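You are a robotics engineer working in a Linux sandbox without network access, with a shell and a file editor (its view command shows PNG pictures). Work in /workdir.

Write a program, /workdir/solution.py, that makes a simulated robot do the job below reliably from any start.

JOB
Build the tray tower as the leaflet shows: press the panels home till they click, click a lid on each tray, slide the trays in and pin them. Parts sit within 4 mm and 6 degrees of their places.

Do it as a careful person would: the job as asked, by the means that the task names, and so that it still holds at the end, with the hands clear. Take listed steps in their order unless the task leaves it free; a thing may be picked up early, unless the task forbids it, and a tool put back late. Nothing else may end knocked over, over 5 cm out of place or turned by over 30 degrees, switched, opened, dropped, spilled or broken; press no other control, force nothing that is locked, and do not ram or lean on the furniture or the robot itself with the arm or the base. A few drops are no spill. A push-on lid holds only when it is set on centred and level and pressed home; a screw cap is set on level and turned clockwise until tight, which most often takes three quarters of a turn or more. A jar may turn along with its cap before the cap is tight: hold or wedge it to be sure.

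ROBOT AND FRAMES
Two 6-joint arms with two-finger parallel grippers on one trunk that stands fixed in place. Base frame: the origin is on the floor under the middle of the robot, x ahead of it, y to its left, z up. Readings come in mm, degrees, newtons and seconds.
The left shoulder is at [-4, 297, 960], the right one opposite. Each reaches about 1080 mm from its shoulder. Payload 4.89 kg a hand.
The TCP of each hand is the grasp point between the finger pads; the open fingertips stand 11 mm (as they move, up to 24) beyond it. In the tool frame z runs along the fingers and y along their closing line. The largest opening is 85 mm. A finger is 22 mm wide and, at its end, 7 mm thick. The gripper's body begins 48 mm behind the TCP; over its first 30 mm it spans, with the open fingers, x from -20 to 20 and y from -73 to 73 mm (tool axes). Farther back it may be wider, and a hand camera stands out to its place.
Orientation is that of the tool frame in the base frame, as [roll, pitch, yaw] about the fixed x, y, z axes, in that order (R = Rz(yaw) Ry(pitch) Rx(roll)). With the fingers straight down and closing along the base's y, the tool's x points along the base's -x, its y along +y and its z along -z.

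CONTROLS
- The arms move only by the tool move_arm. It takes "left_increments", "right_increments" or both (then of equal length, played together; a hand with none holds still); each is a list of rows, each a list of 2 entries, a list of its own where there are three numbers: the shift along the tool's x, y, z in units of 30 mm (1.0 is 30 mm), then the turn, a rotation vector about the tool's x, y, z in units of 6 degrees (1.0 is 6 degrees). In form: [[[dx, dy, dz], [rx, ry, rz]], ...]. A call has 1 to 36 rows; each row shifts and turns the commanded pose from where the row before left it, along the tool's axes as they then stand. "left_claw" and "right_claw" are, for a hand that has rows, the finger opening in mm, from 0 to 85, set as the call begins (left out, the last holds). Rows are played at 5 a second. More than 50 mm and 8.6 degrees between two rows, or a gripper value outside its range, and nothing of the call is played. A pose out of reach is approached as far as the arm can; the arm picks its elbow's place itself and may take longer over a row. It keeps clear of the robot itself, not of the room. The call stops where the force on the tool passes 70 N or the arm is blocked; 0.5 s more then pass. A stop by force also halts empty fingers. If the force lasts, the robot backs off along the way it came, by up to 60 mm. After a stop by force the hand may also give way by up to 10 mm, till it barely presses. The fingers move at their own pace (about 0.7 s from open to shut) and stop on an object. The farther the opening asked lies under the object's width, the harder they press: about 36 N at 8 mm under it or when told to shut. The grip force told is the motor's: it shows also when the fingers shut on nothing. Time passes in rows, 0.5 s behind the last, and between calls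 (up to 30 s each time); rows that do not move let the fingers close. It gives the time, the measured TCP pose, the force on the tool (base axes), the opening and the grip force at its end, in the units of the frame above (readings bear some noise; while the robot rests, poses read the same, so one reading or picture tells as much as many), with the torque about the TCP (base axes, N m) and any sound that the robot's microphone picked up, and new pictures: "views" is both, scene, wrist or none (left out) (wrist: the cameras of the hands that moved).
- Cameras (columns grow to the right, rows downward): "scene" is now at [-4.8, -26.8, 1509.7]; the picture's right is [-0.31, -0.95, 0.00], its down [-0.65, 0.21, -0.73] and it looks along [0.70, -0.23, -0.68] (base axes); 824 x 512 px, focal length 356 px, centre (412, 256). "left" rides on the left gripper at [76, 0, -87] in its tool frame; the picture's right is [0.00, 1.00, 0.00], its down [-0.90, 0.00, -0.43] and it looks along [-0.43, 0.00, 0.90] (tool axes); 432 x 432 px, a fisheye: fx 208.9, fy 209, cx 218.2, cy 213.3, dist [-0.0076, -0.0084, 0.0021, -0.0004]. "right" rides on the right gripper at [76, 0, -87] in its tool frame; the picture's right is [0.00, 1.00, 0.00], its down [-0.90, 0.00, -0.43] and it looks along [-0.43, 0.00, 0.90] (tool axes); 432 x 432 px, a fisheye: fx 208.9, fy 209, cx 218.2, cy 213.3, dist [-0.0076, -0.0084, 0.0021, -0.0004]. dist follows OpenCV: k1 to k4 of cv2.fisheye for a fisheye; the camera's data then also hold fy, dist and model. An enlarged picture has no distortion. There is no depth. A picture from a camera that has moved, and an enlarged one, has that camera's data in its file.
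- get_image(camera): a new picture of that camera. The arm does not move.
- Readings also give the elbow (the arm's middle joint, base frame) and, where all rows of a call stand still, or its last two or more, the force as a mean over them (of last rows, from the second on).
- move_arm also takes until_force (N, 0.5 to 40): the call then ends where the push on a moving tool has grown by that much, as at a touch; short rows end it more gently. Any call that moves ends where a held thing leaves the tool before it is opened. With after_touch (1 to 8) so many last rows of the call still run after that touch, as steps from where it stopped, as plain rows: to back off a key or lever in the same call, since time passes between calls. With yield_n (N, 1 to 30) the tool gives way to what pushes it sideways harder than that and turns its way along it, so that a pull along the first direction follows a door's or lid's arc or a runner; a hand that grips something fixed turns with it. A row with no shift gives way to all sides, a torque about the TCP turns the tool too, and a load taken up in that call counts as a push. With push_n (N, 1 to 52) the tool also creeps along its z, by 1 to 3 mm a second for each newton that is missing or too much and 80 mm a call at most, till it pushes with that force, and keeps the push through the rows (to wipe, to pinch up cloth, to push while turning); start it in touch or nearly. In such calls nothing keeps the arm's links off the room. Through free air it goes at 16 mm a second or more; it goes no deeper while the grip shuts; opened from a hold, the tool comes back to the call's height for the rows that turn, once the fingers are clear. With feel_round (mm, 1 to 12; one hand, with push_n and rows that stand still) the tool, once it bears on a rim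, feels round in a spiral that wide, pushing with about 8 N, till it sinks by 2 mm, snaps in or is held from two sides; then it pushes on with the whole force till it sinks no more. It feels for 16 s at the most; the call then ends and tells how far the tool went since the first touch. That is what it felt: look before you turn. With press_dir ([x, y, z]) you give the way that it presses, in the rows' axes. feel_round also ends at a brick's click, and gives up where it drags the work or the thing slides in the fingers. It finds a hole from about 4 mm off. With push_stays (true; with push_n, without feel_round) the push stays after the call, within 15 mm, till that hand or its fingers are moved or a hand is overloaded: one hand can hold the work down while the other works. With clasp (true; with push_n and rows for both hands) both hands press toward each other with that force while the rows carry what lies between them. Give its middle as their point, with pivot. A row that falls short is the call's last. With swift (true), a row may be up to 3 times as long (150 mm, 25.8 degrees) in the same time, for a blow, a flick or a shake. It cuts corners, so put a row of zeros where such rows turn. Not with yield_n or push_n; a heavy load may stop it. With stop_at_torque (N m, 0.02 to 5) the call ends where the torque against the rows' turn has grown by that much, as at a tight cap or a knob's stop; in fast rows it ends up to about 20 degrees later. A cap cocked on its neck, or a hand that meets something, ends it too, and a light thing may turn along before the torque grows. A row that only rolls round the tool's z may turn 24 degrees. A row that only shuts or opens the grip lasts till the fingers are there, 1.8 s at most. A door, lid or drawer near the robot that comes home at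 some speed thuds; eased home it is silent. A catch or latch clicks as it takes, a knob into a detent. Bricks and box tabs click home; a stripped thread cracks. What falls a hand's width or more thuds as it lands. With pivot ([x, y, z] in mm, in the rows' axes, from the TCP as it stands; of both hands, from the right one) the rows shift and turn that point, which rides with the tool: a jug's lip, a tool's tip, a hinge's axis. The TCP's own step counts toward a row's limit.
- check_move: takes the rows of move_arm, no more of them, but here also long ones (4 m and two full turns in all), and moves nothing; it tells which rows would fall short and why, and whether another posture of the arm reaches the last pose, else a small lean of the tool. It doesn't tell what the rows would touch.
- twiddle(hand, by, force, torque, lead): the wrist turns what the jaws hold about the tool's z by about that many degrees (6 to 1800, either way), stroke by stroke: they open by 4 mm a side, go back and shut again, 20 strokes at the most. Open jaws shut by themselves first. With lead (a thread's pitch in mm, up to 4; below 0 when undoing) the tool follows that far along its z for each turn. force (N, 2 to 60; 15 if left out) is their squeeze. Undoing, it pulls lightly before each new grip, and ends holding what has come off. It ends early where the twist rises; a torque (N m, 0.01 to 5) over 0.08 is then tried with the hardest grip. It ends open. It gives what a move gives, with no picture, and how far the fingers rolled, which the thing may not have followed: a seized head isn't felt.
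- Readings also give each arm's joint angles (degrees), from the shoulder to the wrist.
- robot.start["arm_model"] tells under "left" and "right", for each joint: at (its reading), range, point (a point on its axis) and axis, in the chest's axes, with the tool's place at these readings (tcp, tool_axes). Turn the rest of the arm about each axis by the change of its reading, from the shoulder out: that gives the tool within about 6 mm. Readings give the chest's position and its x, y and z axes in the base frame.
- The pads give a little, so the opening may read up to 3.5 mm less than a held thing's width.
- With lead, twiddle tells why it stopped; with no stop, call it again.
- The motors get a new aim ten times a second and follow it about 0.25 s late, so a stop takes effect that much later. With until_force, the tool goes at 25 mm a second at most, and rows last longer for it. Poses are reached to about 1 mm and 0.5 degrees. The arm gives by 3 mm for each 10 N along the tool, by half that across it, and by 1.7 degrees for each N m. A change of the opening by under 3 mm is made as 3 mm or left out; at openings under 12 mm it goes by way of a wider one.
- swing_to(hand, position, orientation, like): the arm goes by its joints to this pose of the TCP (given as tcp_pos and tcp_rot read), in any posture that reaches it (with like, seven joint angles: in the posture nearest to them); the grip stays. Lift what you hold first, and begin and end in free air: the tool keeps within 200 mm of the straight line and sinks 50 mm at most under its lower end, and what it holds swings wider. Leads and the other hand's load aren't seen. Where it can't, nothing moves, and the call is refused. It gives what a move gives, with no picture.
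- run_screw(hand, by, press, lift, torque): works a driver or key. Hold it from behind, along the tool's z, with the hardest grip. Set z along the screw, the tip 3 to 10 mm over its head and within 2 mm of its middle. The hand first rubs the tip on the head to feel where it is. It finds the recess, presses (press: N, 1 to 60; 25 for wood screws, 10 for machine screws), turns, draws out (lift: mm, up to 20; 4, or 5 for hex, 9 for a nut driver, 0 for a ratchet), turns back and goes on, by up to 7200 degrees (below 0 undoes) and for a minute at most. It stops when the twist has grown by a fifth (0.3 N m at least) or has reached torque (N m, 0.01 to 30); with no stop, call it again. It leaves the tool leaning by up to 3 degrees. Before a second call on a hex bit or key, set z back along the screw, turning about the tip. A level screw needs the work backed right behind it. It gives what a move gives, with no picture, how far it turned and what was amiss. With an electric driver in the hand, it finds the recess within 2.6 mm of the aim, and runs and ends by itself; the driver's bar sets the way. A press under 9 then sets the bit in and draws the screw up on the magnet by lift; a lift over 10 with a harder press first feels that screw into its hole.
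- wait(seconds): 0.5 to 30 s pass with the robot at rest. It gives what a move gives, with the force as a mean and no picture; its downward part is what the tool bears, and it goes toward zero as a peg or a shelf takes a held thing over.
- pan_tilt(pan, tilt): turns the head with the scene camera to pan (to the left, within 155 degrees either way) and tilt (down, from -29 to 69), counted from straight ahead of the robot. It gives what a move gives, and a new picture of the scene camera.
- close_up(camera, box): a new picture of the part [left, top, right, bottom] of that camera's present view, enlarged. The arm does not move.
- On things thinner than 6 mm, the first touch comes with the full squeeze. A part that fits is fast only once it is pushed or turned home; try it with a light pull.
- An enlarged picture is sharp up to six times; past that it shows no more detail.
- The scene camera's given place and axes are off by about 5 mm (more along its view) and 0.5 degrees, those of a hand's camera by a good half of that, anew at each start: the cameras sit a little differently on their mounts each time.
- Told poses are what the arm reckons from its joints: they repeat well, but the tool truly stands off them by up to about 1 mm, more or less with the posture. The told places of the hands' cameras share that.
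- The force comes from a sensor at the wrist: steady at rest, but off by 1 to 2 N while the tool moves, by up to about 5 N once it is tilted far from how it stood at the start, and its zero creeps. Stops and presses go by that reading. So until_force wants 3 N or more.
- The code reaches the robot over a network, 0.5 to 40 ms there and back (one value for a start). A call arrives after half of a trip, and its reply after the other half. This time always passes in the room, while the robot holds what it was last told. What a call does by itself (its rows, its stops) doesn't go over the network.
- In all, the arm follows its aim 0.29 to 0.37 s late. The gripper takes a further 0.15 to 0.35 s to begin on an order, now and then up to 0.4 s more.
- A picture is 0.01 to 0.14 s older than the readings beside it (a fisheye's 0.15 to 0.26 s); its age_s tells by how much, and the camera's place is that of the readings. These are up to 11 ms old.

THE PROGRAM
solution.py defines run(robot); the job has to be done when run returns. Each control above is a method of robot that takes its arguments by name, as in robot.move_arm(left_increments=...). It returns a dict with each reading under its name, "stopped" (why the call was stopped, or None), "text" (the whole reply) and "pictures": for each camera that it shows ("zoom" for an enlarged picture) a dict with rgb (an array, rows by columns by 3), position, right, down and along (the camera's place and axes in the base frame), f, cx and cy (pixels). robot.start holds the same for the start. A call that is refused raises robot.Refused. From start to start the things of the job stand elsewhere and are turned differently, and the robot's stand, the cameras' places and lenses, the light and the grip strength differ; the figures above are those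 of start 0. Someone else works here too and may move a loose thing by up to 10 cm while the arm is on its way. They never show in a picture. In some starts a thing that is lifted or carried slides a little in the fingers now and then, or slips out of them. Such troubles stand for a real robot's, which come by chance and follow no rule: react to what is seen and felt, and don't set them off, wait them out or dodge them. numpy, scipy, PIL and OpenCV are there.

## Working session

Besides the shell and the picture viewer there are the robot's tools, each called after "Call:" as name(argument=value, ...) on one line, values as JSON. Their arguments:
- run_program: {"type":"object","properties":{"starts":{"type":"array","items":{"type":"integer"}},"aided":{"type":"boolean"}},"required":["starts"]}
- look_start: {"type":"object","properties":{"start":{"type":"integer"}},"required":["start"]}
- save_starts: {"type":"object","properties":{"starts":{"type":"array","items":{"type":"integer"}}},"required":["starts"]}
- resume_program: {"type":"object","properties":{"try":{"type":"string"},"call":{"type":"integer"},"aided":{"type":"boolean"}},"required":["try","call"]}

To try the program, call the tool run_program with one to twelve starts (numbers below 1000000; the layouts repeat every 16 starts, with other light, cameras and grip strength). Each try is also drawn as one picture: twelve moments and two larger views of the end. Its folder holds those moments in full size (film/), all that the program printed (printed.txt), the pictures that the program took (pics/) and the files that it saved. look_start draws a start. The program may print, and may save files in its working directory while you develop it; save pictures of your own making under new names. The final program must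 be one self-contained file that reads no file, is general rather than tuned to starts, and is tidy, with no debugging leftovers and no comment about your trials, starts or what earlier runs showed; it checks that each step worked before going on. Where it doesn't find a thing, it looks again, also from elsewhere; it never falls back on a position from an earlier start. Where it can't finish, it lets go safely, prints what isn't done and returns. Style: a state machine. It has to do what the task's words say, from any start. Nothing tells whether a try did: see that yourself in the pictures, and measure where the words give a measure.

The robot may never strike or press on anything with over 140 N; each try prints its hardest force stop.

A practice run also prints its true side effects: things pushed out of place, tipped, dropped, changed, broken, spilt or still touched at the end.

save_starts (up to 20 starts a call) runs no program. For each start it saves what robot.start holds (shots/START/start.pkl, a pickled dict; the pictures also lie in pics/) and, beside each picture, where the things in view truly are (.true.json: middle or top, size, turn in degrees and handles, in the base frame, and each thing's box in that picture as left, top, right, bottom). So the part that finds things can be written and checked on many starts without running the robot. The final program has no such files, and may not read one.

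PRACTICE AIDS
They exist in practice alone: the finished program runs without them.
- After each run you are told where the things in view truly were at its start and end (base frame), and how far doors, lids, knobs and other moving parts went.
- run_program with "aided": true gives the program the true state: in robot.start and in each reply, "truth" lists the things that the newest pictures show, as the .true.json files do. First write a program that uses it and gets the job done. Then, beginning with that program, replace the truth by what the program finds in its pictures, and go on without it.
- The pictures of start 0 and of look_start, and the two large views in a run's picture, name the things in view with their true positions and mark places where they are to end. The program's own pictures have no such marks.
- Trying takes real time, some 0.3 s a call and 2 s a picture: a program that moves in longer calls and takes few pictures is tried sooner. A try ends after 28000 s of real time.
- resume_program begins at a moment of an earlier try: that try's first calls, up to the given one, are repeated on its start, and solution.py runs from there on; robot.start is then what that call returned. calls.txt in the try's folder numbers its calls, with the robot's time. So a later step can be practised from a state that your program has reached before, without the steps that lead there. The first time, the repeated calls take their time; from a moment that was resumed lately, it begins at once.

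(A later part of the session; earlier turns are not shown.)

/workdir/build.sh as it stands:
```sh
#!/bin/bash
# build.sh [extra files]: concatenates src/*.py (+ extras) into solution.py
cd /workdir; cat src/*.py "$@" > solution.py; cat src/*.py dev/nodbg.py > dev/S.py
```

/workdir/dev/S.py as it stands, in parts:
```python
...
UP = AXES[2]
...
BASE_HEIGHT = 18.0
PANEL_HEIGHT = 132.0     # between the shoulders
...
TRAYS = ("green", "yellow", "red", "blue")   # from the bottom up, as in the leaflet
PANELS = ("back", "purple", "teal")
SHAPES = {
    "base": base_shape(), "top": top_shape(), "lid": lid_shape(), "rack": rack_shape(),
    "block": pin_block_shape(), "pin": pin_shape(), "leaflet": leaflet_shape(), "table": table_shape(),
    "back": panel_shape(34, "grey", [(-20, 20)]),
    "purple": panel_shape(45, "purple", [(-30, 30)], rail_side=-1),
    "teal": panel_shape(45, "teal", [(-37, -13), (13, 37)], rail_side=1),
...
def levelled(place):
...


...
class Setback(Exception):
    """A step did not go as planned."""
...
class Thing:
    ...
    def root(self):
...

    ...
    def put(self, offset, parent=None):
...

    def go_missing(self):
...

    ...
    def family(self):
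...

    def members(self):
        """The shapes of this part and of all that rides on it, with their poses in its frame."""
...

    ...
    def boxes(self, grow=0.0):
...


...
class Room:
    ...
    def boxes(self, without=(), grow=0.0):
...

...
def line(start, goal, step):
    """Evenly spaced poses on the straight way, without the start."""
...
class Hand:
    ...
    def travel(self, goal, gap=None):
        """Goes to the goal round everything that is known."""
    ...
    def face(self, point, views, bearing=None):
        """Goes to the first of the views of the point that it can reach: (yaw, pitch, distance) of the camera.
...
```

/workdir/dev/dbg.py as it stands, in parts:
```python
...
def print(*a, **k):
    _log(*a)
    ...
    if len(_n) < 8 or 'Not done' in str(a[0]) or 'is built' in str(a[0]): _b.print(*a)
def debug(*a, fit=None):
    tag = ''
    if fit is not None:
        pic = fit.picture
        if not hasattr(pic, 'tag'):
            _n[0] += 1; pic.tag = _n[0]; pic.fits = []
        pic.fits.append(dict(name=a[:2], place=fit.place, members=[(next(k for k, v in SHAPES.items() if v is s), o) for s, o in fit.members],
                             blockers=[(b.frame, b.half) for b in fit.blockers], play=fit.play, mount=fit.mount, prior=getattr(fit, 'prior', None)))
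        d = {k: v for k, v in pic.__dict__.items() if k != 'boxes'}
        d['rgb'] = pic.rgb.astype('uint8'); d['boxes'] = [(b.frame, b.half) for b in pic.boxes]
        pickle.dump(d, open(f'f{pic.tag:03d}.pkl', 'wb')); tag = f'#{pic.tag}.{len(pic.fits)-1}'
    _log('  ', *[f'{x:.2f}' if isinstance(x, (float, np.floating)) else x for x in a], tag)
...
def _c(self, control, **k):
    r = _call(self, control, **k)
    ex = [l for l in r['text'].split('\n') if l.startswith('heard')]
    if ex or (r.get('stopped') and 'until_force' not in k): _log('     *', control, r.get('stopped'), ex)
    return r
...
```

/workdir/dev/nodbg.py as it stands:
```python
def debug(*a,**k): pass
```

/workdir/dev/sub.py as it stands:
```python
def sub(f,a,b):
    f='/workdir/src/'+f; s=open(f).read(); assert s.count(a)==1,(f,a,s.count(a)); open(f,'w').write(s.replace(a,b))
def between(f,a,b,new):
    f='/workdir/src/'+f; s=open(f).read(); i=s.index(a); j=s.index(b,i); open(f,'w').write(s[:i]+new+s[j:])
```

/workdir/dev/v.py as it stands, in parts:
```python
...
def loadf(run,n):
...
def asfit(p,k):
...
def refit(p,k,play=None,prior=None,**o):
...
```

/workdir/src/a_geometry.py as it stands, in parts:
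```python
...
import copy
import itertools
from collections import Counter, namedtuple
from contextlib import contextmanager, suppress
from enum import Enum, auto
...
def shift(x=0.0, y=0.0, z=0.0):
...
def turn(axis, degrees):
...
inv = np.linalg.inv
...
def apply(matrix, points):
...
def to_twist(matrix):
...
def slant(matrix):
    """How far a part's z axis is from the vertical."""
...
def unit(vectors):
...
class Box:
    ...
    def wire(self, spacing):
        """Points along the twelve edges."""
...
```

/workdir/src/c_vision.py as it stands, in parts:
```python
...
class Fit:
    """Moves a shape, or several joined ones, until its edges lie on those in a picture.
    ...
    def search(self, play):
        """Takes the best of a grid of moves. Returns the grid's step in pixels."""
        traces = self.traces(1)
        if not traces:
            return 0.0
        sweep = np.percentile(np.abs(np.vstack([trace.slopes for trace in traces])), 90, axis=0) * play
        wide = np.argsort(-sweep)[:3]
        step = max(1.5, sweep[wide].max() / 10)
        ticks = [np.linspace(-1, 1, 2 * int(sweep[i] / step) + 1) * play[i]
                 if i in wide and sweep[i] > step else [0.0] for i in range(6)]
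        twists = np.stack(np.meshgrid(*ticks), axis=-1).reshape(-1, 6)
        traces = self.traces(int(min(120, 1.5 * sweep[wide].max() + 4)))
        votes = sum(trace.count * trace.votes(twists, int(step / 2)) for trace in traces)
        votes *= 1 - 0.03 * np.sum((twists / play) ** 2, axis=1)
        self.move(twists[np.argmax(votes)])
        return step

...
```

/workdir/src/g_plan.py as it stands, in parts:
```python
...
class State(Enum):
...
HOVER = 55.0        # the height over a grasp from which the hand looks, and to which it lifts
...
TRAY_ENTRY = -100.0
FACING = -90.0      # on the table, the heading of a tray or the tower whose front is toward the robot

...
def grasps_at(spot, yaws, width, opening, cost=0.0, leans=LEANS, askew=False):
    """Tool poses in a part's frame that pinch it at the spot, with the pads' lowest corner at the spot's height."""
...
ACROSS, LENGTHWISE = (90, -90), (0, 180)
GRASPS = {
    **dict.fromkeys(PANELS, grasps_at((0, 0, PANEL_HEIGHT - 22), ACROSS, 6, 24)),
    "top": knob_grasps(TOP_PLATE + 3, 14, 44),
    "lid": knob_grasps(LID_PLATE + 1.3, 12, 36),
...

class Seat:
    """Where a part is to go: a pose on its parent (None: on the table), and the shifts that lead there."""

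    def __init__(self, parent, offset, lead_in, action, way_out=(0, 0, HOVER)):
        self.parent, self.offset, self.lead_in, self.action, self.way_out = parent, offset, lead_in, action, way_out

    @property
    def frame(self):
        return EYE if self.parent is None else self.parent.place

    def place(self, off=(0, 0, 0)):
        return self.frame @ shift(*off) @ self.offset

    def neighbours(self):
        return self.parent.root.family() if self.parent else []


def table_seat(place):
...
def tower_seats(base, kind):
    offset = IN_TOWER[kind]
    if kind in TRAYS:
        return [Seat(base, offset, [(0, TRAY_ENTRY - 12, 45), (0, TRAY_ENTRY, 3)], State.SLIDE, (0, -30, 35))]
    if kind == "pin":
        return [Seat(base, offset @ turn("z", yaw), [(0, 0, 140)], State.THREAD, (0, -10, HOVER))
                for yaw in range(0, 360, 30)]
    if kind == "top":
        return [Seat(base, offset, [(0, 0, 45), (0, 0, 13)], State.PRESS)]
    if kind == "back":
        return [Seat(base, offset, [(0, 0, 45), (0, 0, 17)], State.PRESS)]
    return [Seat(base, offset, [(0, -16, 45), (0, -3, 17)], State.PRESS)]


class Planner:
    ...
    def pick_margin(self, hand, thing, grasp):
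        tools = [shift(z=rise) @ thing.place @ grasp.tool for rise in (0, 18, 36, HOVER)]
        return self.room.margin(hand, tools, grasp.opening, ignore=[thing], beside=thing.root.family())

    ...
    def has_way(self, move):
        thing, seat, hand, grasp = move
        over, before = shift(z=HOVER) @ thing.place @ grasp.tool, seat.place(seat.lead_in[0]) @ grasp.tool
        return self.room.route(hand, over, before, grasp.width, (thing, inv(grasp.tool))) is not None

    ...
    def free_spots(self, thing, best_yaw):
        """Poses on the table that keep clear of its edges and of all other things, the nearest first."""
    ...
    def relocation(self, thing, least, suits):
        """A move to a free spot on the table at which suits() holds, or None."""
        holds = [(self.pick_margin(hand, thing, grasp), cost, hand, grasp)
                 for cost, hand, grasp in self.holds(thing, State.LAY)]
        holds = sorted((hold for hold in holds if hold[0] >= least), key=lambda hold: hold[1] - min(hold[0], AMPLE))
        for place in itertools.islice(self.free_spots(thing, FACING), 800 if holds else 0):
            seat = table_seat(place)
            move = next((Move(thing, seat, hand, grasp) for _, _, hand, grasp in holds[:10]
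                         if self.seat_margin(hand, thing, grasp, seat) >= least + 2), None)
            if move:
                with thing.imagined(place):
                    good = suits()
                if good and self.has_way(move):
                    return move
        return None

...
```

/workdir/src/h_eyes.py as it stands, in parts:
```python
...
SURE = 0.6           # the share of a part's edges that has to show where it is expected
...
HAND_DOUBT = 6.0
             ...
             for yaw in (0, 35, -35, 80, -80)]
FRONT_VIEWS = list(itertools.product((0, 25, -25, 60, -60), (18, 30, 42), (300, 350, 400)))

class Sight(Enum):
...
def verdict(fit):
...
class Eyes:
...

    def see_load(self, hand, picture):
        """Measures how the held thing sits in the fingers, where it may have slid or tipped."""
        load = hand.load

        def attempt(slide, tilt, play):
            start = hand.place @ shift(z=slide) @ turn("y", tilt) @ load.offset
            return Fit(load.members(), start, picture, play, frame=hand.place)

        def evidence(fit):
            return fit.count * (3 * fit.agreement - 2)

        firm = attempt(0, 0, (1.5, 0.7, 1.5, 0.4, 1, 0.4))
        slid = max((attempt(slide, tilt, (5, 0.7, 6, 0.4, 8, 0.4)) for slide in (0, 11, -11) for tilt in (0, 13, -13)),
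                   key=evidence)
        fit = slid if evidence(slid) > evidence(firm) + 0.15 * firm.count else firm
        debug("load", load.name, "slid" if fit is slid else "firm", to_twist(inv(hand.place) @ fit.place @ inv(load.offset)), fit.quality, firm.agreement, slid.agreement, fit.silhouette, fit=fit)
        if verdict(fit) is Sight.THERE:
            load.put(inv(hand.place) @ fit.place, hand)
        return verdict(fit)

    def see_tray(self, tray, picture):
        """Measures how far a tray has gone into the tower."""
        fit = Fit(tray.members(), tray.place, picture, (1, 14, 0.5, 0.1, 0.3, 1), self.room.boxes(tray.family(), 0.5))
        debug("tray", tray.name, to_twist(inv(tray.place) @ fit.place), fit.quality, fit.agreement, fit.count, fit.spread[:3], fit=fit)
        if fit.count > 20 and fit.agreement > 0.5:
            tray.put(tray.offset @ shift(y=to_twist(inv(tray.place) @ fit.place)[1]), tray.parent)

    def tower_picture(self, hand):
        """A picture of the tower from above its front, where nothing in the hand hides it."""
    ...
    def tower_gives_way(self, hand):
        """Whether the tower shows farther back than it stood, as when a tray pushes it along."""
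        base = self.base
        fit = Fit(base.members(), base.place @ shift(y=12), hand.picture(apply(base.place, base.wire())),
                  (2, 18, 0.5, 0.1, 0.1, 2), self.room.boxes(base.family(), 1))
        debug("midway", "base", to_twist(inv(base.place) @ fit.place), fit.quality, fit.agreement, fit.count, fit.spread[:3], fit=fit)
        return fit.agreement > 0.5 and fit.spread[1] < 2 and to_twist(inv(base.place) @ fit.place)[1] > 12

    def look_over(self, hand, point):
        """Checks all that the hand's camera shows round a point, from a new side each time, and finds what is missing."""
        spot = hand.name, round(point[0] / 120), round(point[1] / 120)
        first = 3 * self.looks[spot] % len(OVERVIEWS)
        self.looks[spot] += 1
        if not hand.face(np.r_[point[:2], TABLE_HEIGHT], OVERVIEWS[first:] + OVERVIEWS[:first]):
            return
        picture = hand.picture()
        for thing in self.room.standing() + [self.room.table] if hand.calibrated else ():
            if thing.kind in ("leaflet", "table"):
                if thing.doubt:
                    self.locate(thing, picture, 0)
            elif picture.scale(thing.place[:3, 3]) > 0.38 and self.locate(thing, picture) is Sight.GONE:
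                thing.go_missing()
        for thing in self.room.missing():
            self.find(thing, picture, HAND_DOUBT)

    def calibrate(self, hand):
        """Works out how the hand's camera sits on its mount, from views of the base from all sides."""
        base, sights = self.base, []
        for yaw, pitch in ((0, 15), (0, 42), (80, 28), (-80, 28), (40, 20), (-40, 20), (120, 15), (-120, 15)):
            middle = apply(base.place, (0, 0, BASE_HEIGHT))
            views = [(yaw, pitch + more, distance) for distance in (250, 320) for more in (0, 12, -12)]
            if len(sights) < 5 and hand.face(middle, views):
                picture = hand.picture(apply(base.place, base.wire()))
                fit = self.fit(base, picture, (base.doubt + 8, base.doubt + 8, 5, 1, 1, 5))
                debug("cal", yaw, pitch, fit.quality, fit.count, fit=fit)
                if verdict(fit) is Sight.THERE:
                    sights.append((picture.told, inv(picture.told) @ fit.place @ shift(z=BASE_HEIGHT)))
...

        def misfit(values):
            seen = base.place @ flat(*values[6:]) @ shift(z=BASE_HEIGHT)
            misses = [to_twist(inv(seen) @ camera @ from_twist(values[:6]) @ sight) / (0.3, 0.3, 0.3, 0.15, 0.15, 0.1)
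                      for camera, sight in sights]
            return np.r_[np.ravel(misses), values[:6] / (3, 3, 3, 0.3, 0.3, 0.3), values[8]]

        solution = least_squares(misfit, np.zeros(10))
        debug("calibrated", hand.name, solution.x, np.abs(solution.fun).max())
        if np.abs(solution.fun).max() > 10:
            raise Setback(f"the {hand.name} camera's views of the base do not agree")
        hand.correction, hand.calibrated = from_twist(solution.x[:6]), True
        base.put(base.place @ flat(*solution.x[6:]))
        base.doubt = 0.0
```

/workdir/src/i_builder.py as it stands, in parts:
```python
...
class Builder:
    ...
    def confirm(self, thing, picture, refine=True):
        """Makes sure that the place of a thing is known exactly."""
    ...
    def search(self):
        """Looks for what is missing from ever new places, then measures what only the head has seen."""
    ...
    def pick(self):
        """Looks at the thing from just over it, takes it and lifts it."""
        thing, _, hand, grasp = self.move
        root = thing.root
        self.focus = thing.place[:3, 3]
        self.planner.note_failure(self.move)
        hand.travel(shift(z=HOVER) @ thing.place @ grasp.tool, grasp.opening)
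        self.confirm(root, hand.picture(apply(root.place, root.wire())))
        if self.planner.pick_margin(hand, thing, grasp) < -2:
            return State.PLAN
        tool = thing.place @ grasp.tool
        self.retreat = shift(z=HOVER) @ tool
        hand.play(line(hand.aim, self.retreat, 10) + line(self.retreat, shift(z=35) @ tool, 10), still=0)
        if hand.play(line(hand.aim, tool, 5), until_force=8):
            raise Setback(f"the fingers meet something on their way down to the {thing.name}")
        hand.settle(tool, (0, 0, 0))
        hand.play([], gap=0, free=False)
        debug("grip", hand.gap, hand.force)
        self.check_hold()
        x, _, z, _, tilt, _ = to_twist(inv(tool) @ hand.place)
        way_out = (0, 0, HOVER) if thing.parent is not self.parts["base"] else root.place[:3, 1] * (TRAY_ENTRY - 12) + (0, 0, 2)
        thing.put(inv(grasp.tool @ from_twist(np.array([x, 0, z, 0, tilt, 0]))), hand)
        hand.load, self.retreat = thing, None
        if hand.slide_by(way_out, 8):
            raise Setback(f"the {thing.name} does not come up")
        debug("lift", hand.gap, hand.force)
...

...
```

```bash
cd /workdir/dev; cat > e1.py <<'E'
from sub import *
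sub('c_vision.py','''        wide = np.argsort(-sweep)[:3]
''','''        wide = np.argsort(-sweep)[:4]
''')
sub('c_vision.py','''        ticks = [np.linspace(-1, 1, 2 * int(sweep[i] / step) + 1) * play[i]
                 if i in wide and sweep[i] > step else [0.0] for i in range(6)]
''','''        ticks = [np.linspace(-1, 1, 2 * min(int(sweep[i] / step), 2 if i == wide[3] else 10) + 1) * play[i]
                 if i in wide and sweep[i] > step else [0.0] for i in range(6)]
''')
between('h_eyes.py','    def see_load(','    def see_tray(','''    def see_load(self, hand, picture):
        """Measures how the held thing sits in the fingers. It counts as having slid only where that shows clearly."""
        load = hand.load

        def attempt(slide, tilt, play):
            start = hand.place @ shift(z=slide) @ turn("y", tilt) @ load.offset
            return Fit(load.members(), start, picture, play, frame=hand.place)

        fit = firm = attempt(0, 0, (1.5, 0.7, 1.5, 0.4, 1, 0.4))
        if firm.match < 0.8:
            others = [attempt(slide, tilt, (5, 0.7, 6, 0.4, 8, 0.4)) for slide in (0, 11, -11) for tilt in (0, 13, -13)]
            fit = max((other for other in others if other.match > max(0.8, firm.match + 0.15) and other.count > 0.7 * firm.count),
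                      key=lambda other: other.match, default=firm)
        debug("load", load.name, "firm" if fit is firm else "slid", to_twist(inv(hand.place) @ fit.place @ inv(load.offset)), firm.match, fit.quality, fit.agreement, fit.silhouette, fit.count, fit=fit, held=(hand.place, load.offset))
        if verdict(fit) is Sight.THERE:
            load.put(inv(hand.place) @ fit.place, hand)
        return verdict(fit)

''')
between('h_eyes.py','        fit = Fit(base.members(), base.place @ shift(y=12)','    def look_over(','''        picture, blockers = hand.picture(apply(base.place, base.wire())), self.room.boxes(base.family(), 1)
        stays, gone = (Fit(base.members(), base.place @ shift(y=back), picture, (2, play, 0.5, 0.1, 0.1, 2), blockers)
                       for back, play in ((0, 4), (20, 12)))
        debug("midway", "base", to_twist(inv(base.place) @ stays.place), stays.match, stays.count, to_twist(inv(base.place) @ gone.place)[1], gone.match, gone.count, fit=stays)
        return stays.match < SURE and gone.match > stays.match + 0.25 and gone.count > 25

''')
between('h_eyes.py','        for yaw, pitch in ((0, 15)','        def misfit(','''        for yaw, pitch in CALIBRATION_VIEWS:
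            middle = apply(base.place, (0, 0, BASE_HEIGHT))
            views = [(yaw, pitch + more, distance) for distance in (250, 320) for more in (0, 12, -12)]
            if len(sights) < 5 and hand.face(middle, views):
                picture = hand.picture(apply(base.place, base.wire()))
                sight, play = unit(middle - picture.eye), (base.doubt + 8, base.doubt + 8, 5, 1, 1, 5)
                fit = max((Fit(base.members(), shift(*(depth * sight)) @ base.place, picture, play,
                               self.room.boxes(base.family(), 1)) for depth in (0, 7, -7)), key=lambda fit: fit.match)
                debug("cal", yaw, pitch, fit.quality, fit.agreement, fit.count, fit=fit)
                if verdict(fit) is Sight.THERE and fit.match > 0.8:
                    sights.append((picture.told, inv(picture.told) @ fit.place @ shift(z=BASE_HEIGHT)))
                    base.put(levelled(fit.place))
                    base.doubt = HAND_DOUBT
        if len(sights) < 3:
            base.go_missing()
            raise Setback(f"the {hand.name} camera has too few views of the base")

''')
sub('h_eyes.py','''FRONT_VIEWS =''','''CALIBRATION_VIEWS = ((0, 15), (0, 42), (80, 28), (-80, 28), (40, 20), (-40, 20), (120, 15), (-120, 15))
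FRONT_VIEWS =''')
sub('h_eyes.py','max() > 10:','max() > 6:')
# planner
sub('a_geometry.py','import itertools\n','import itertools\nimport time\n')
sub('g_plan.py','''        for place in itertools.islice(self.free_spots(thing, FACING), 800 if holds else 0):
            seat = table_seat(place)
''','''        deadline = time.process_time() + LONGEST_SEARCH
        for place in itertools.islice(self.free_spots(thing, FACING), 800 if holds else 0):
            if time.process_time() > deadline:
                break
            seat = table_seat(place)
''')
sub('g_plan.py','''FACING = -90.0 ''','''TRAY_WAY_OUT = (0, -30, 35)
LONGEST_SEARCH = 45.0   # seconds spent on looking for a free spot
FACING = -90.0 ''')
sub('g_plan.py','State.SLIDE, (0, -30, 35))]','State.SLIDE, TRAY_WAY_OUT)]')
sub('g_plan.py','''class Seat:
''','''def in_tower(thing):
    return thing.kind in TRAYS and isinstance(thing.parent, Thing)


def approach(thing):
    """The shift from which a hand comes to a thing: from above, but from the front to a tray in the tower."""
    return thing.parent.place[:3, :3] @ TRAY_WAY_OUT if in_tower(thing) else HOVER * UP


def lift(thing):
    """The shift that takes a thing clear of what it rests in."""
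    return thing.parent.place[:3, :3] @ (0, TRAY_ENTRY - 12, 2) if in_tower(thing) else HOVER * UP


class Seat:
''')
sub('g_plan.py','''[shift(z=rise) @ thing.place @ grasp.tool for rise in (0, 18, 36, HOVER)]''','''[shift(*way) @ thing.place @ grasp.tool for way in np.linspace(0, approach(thing), 4)]''')
sub('g_plan.py','''over, before = shift(z=HOVER) @ thing.place''','''over, before = shift(*lift(thing)) @ thing.place''')
sub('g_plan.py','''    **dict.fromkeys(PANELS, grasps_at((0, 0, PANEL_HEIGHT - 22), ACROSS, 6, 24)),
''','''    **dict.fromkeys(PANELS, grasps_at((0, 0, PANEL_HEIGHT - 22), ACROSS, 6, 24, 0, (0, 10, 20, 30, 40))
                    + grasps_at((0, 0, PANEL_HEIGHT - 22), ACROSS, 6, 24, 4, (-10, -20, -30, -40))),
''')
between('i_builder.py','        hand.travel(shift(z=HOVER) @ thing.place @ grasp.tool, grasp.opening)','        if hand.play(line(hand.aim, tool, 5), until_force=8):','''        if in_tower(thing):
            self.confirm(root, self.eyes.tower_picture(hand))
        hand.travel(shift(*approach(thing)) @ thing.place @ grasp.tool, grasp.opening)
        if not in_tower(thing):
            self.confirm(root, hand.picture(apply(root.place, root.wire())))
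        if self.planner.pick_margin(hand, thing, grasp) < -2:
            return State.PLAN
        tool, way_out = thing.place @ grasp.tool, lift(thing)
        self.retreat = shift(*approach(thing)) @ tool
        hand.play(line(hand.aim, self.retreat, 10) + line(self.retreat, shift(*0.64 * approach(thing)) @ tool, 10), still=0)
''')
sub('i_builder.py','''        way_out = (0, 0, HOVER) if thing.parent is not self.parts["base"] else root.place[:3, 1] * (TRAY_ENTRY - 12) + (0, 0, 2)
''','')
s=open('dbg.py').read()
s=s.replace("def debug(*a, fit=None):","_truth=[None]\n_NAMES={'back':'tower back','purple':'purple tower side','teal':'teal tower side','top':'tower top','pin':'locking pin','base':'tower base','lid':'tray lid',**{c:c+' drill tray' for c in TRAYS}}\ndef _miss(name, place):\n    k=name.split()[0]; w=SHAPES[k].wire; c=apply(place,(w.min(0)+w.max(0))/2)\n    ts=[t for t in (_truth[0] or []) if t['name']==_NAMES[k]]\n    if not ts: return None,None\n    t=min(ts,key=lambda t:np.linalg.norm(t['centre']-c)); return t['centre']-c,t\ndef debug(*a, fit=None, held=None):\n    if held is not None and _truth[0]:\n        d0,t=_miss(a[1],held[0]@held[1]); d1,_=_miss(a[1],fit.place)\n        if t: a+=('TRUE-prior',(d0@held[0][:3,:3]).round(1),'-fit',(d1@held[0][:3,:3]).round(1),'tilt',t['tilt'],round(float(slant(fit.place)),1))")
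s=s.replace("prior=getattr(fit, 'prior', None)))","prior=getattr(fit, 'prior', None), held=held, truth=_truth[0]))")
s=s.replace("    ex = [l for","    if r.get('truth'): _truth[0]=r['truth']['things'] if isinstance(r['truth'],dict) else r['truth']\n    ex = [l for")
open('dbg.py','w').write(s)
E
python3 e1.py && cd .. && ./build.sh dev/dbg.py && cd dev && cat > t5.py <<'E'
from v import *
for n in range(13,19):
    p=loadf('016_start36',n); g=asfit(p,0); t=time.time(); f=refit(p,0); t=time.time()-t
    sight=unit(apply(g.prior,(0,0,18))-p.eye)
    print(n,'%.2f %.2f %.2fs'%(f.quality,f.agreement,t),[(round(f.match,2),round(f.place[2,3],1)) for f in (refit(p,0,prior=shift(*(d*sight))@g.prior) for d in (0,7,-7))])
import re
for run in sorted(glob.glob('/workdir/runs/016*')):
  for l in open(run+'/log.txt'):
    if 'midway' in l:
        n=int(re.search(r'#(\d+)',l)[1]); p=loadf(run.split('/')[-1],n); g=asfit(p,0); B=g.prior@shift(y=-12); o=[]
        for off in (0,-24):
            s,gn=(Fit(g.members,B@shift(y=off+b),p,(2,pl,.5,.1,.1,2),g.blockers) for b,pl in ((0,4),(20,12)))
            o.append('%.2f(%d) %.2f(%d) %s'%(s.match,s.count,gn.match,gn.count,s.match<SURE and gn.match>s.match+.25 and gn.count>25))
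        print(run[-2:],n,'  |  '.join(o))
E
python3 t5.py
```

```text
13 1.00 1.00 0.06s [(np.float64(1.0), np.float64(733.1)), (np.float64(1.0), np.float64(733.1)), (np.float64(1.0), np.float64(733.1))]
14 1.00 1.00 0.05s [(np.float64(1.0), np.float64(733.9)), (np.float64(1.0), np.float64(733.9)), (np.float64(0.64), np.float64(734.7))]
15 1.00 1.00 0.05s [(np.float64(1.0), np.float64(733.4)), (np.float64(1.0), np.float64(733.4)), (np.float64(0.47), np.float64(752.9))]
16 1.00 1.00 0.05s [(np.float64(1.0), np.float64(733.7)), (np.float64(1.0), np.float64(733.7)), (np.float64(0.52), np.float64(740.2))]
17 1.00 1.00 0.04s [(np.float64(1.0), np.float64(733.1)), (np.float64(1.0), np.float64(733.1)), (np.float64(1.0), np.float64(733.1))]
18 1.00 1.00 0.04s [(np.float64(1.0), np.float64(733.6)), (np.float64(1.0), np.float64(733.6)), (np.float64(1.0), np.float64(733.6))]
32 58 0.80(204) 0.56(193) False  |  0.65(166) 0.80(204) False
32 68 0.88(112) 0.59(54) False  |  0.60(81) 0.88(112) True
32 81 0.81(153) 0.78(140) False  |  0.55(149) 0.81(153) True
32 95 0.89(162) 0.79(129) False  |  0.53(188) 0.89(162) True
33 34 0.69(81) 0.28(77) False  |  0.20(91) 0.69(81) True
33 44 0.75(83) 0.79(34) False  |  0.59(43) 0.75(83) False
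33 48 0.82(82) 0.86(32) False  |  0.58(44) 0.82(82) False
33 52 0.89(84) 0.80(32) False  |  0.57(41) 0.89(84) True
33 60 0.82(123) 0.72(65) False  |  0.68(92) 0.82(123) False
33 73 0.85(119) 0.85(92) False  |  0.58(84) 0.85(119) True
33 77 0.84(123) 0.81(97) False  |  0.69(111) 0.84(123) False
33 81 0.82(124) 0.80(116) False  |  0.54(85) 0.82(124) True
33 91 0.85(141) 0.82(115) False  |  0.46(228) 0.85(141) True
35 32 0.85(97) 0.60(84) False  |  0.37(98) 0.85(97) True
35 42 0.88(104) 0.81(49) False  |  0.66(95) 0.88(104) False
35 59 0.87(136) 0.77(127) False  |  0.62(91) 0.87(136) False
35 74 0.95(151) 0.79(112) False  |  0.53(180) 0.96(151) True
36 71 0.83(254) 0.71(248) False  |  0.70(190) 0.83(254) False
37 40 0.78(176) 0.20(152) False  |  0.50(150) 0.78(177) True
37 50 0.91(337) 0.43(356) False  |  0.28(295) 0.91(337) True
37 63 0.90(145) 0.73(132) False  |  0.63(134) 0.90(145) False
37 73 0.97(157) 0.75(143) False  |  0.47(205) 0.97(157) True
38 34 0.71(72) 0.13(63) False  |  0.37(80) 0.71(73) True
38 47 0.88(84) 0.76(39) False  |  0.64(58) 0.88(84) False
38 60 0.96(125) 0.75(122) False  |  0.58(95) 0.96(125) True
38 72 0.86(215) 0.28(166) False  |  0.46(149) 0.78(215) True
39 35 0.76(89) 0.24(85) False  |  0.35(95) 0.76(89) True
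39 45 0.87(70) 0.80(42) False  |  0.61(59) 0.87(69) False
39 58 0.84(249) 0.76(202) False  |  0.65(277) 0.84(249) False
39 71 0.89(199) 0.23(162) False  |  0.33(233) 0.89(199) True
40 39 0.83(102) 0.64(91) False  |  0.38(107) 0.84(102) True
40 49 0.82(123) 0.59(67) False  |  0.52(89) 0.82(123) True
40 62 0.89(156) 0.74(146) False  |  0.54(118) 0.89(156) True
40 75 0.94(163) 0.74(132) False  |  0.53(179) 0.94(163) True
```

```bash
cd /workdir/dev; python3 - <<'E'
from sub import *
sub('h_eyes.py','stays.match < SURE and gone.match > stays.match + 0.25 and gone.count > 25','gone.match > stays.match + 0.12 and gone.count > 50')
E
cd ..; ./build.sh dev/dbg.py; cp solution.py dev/sol_017.py
```

```text
(no output)
```

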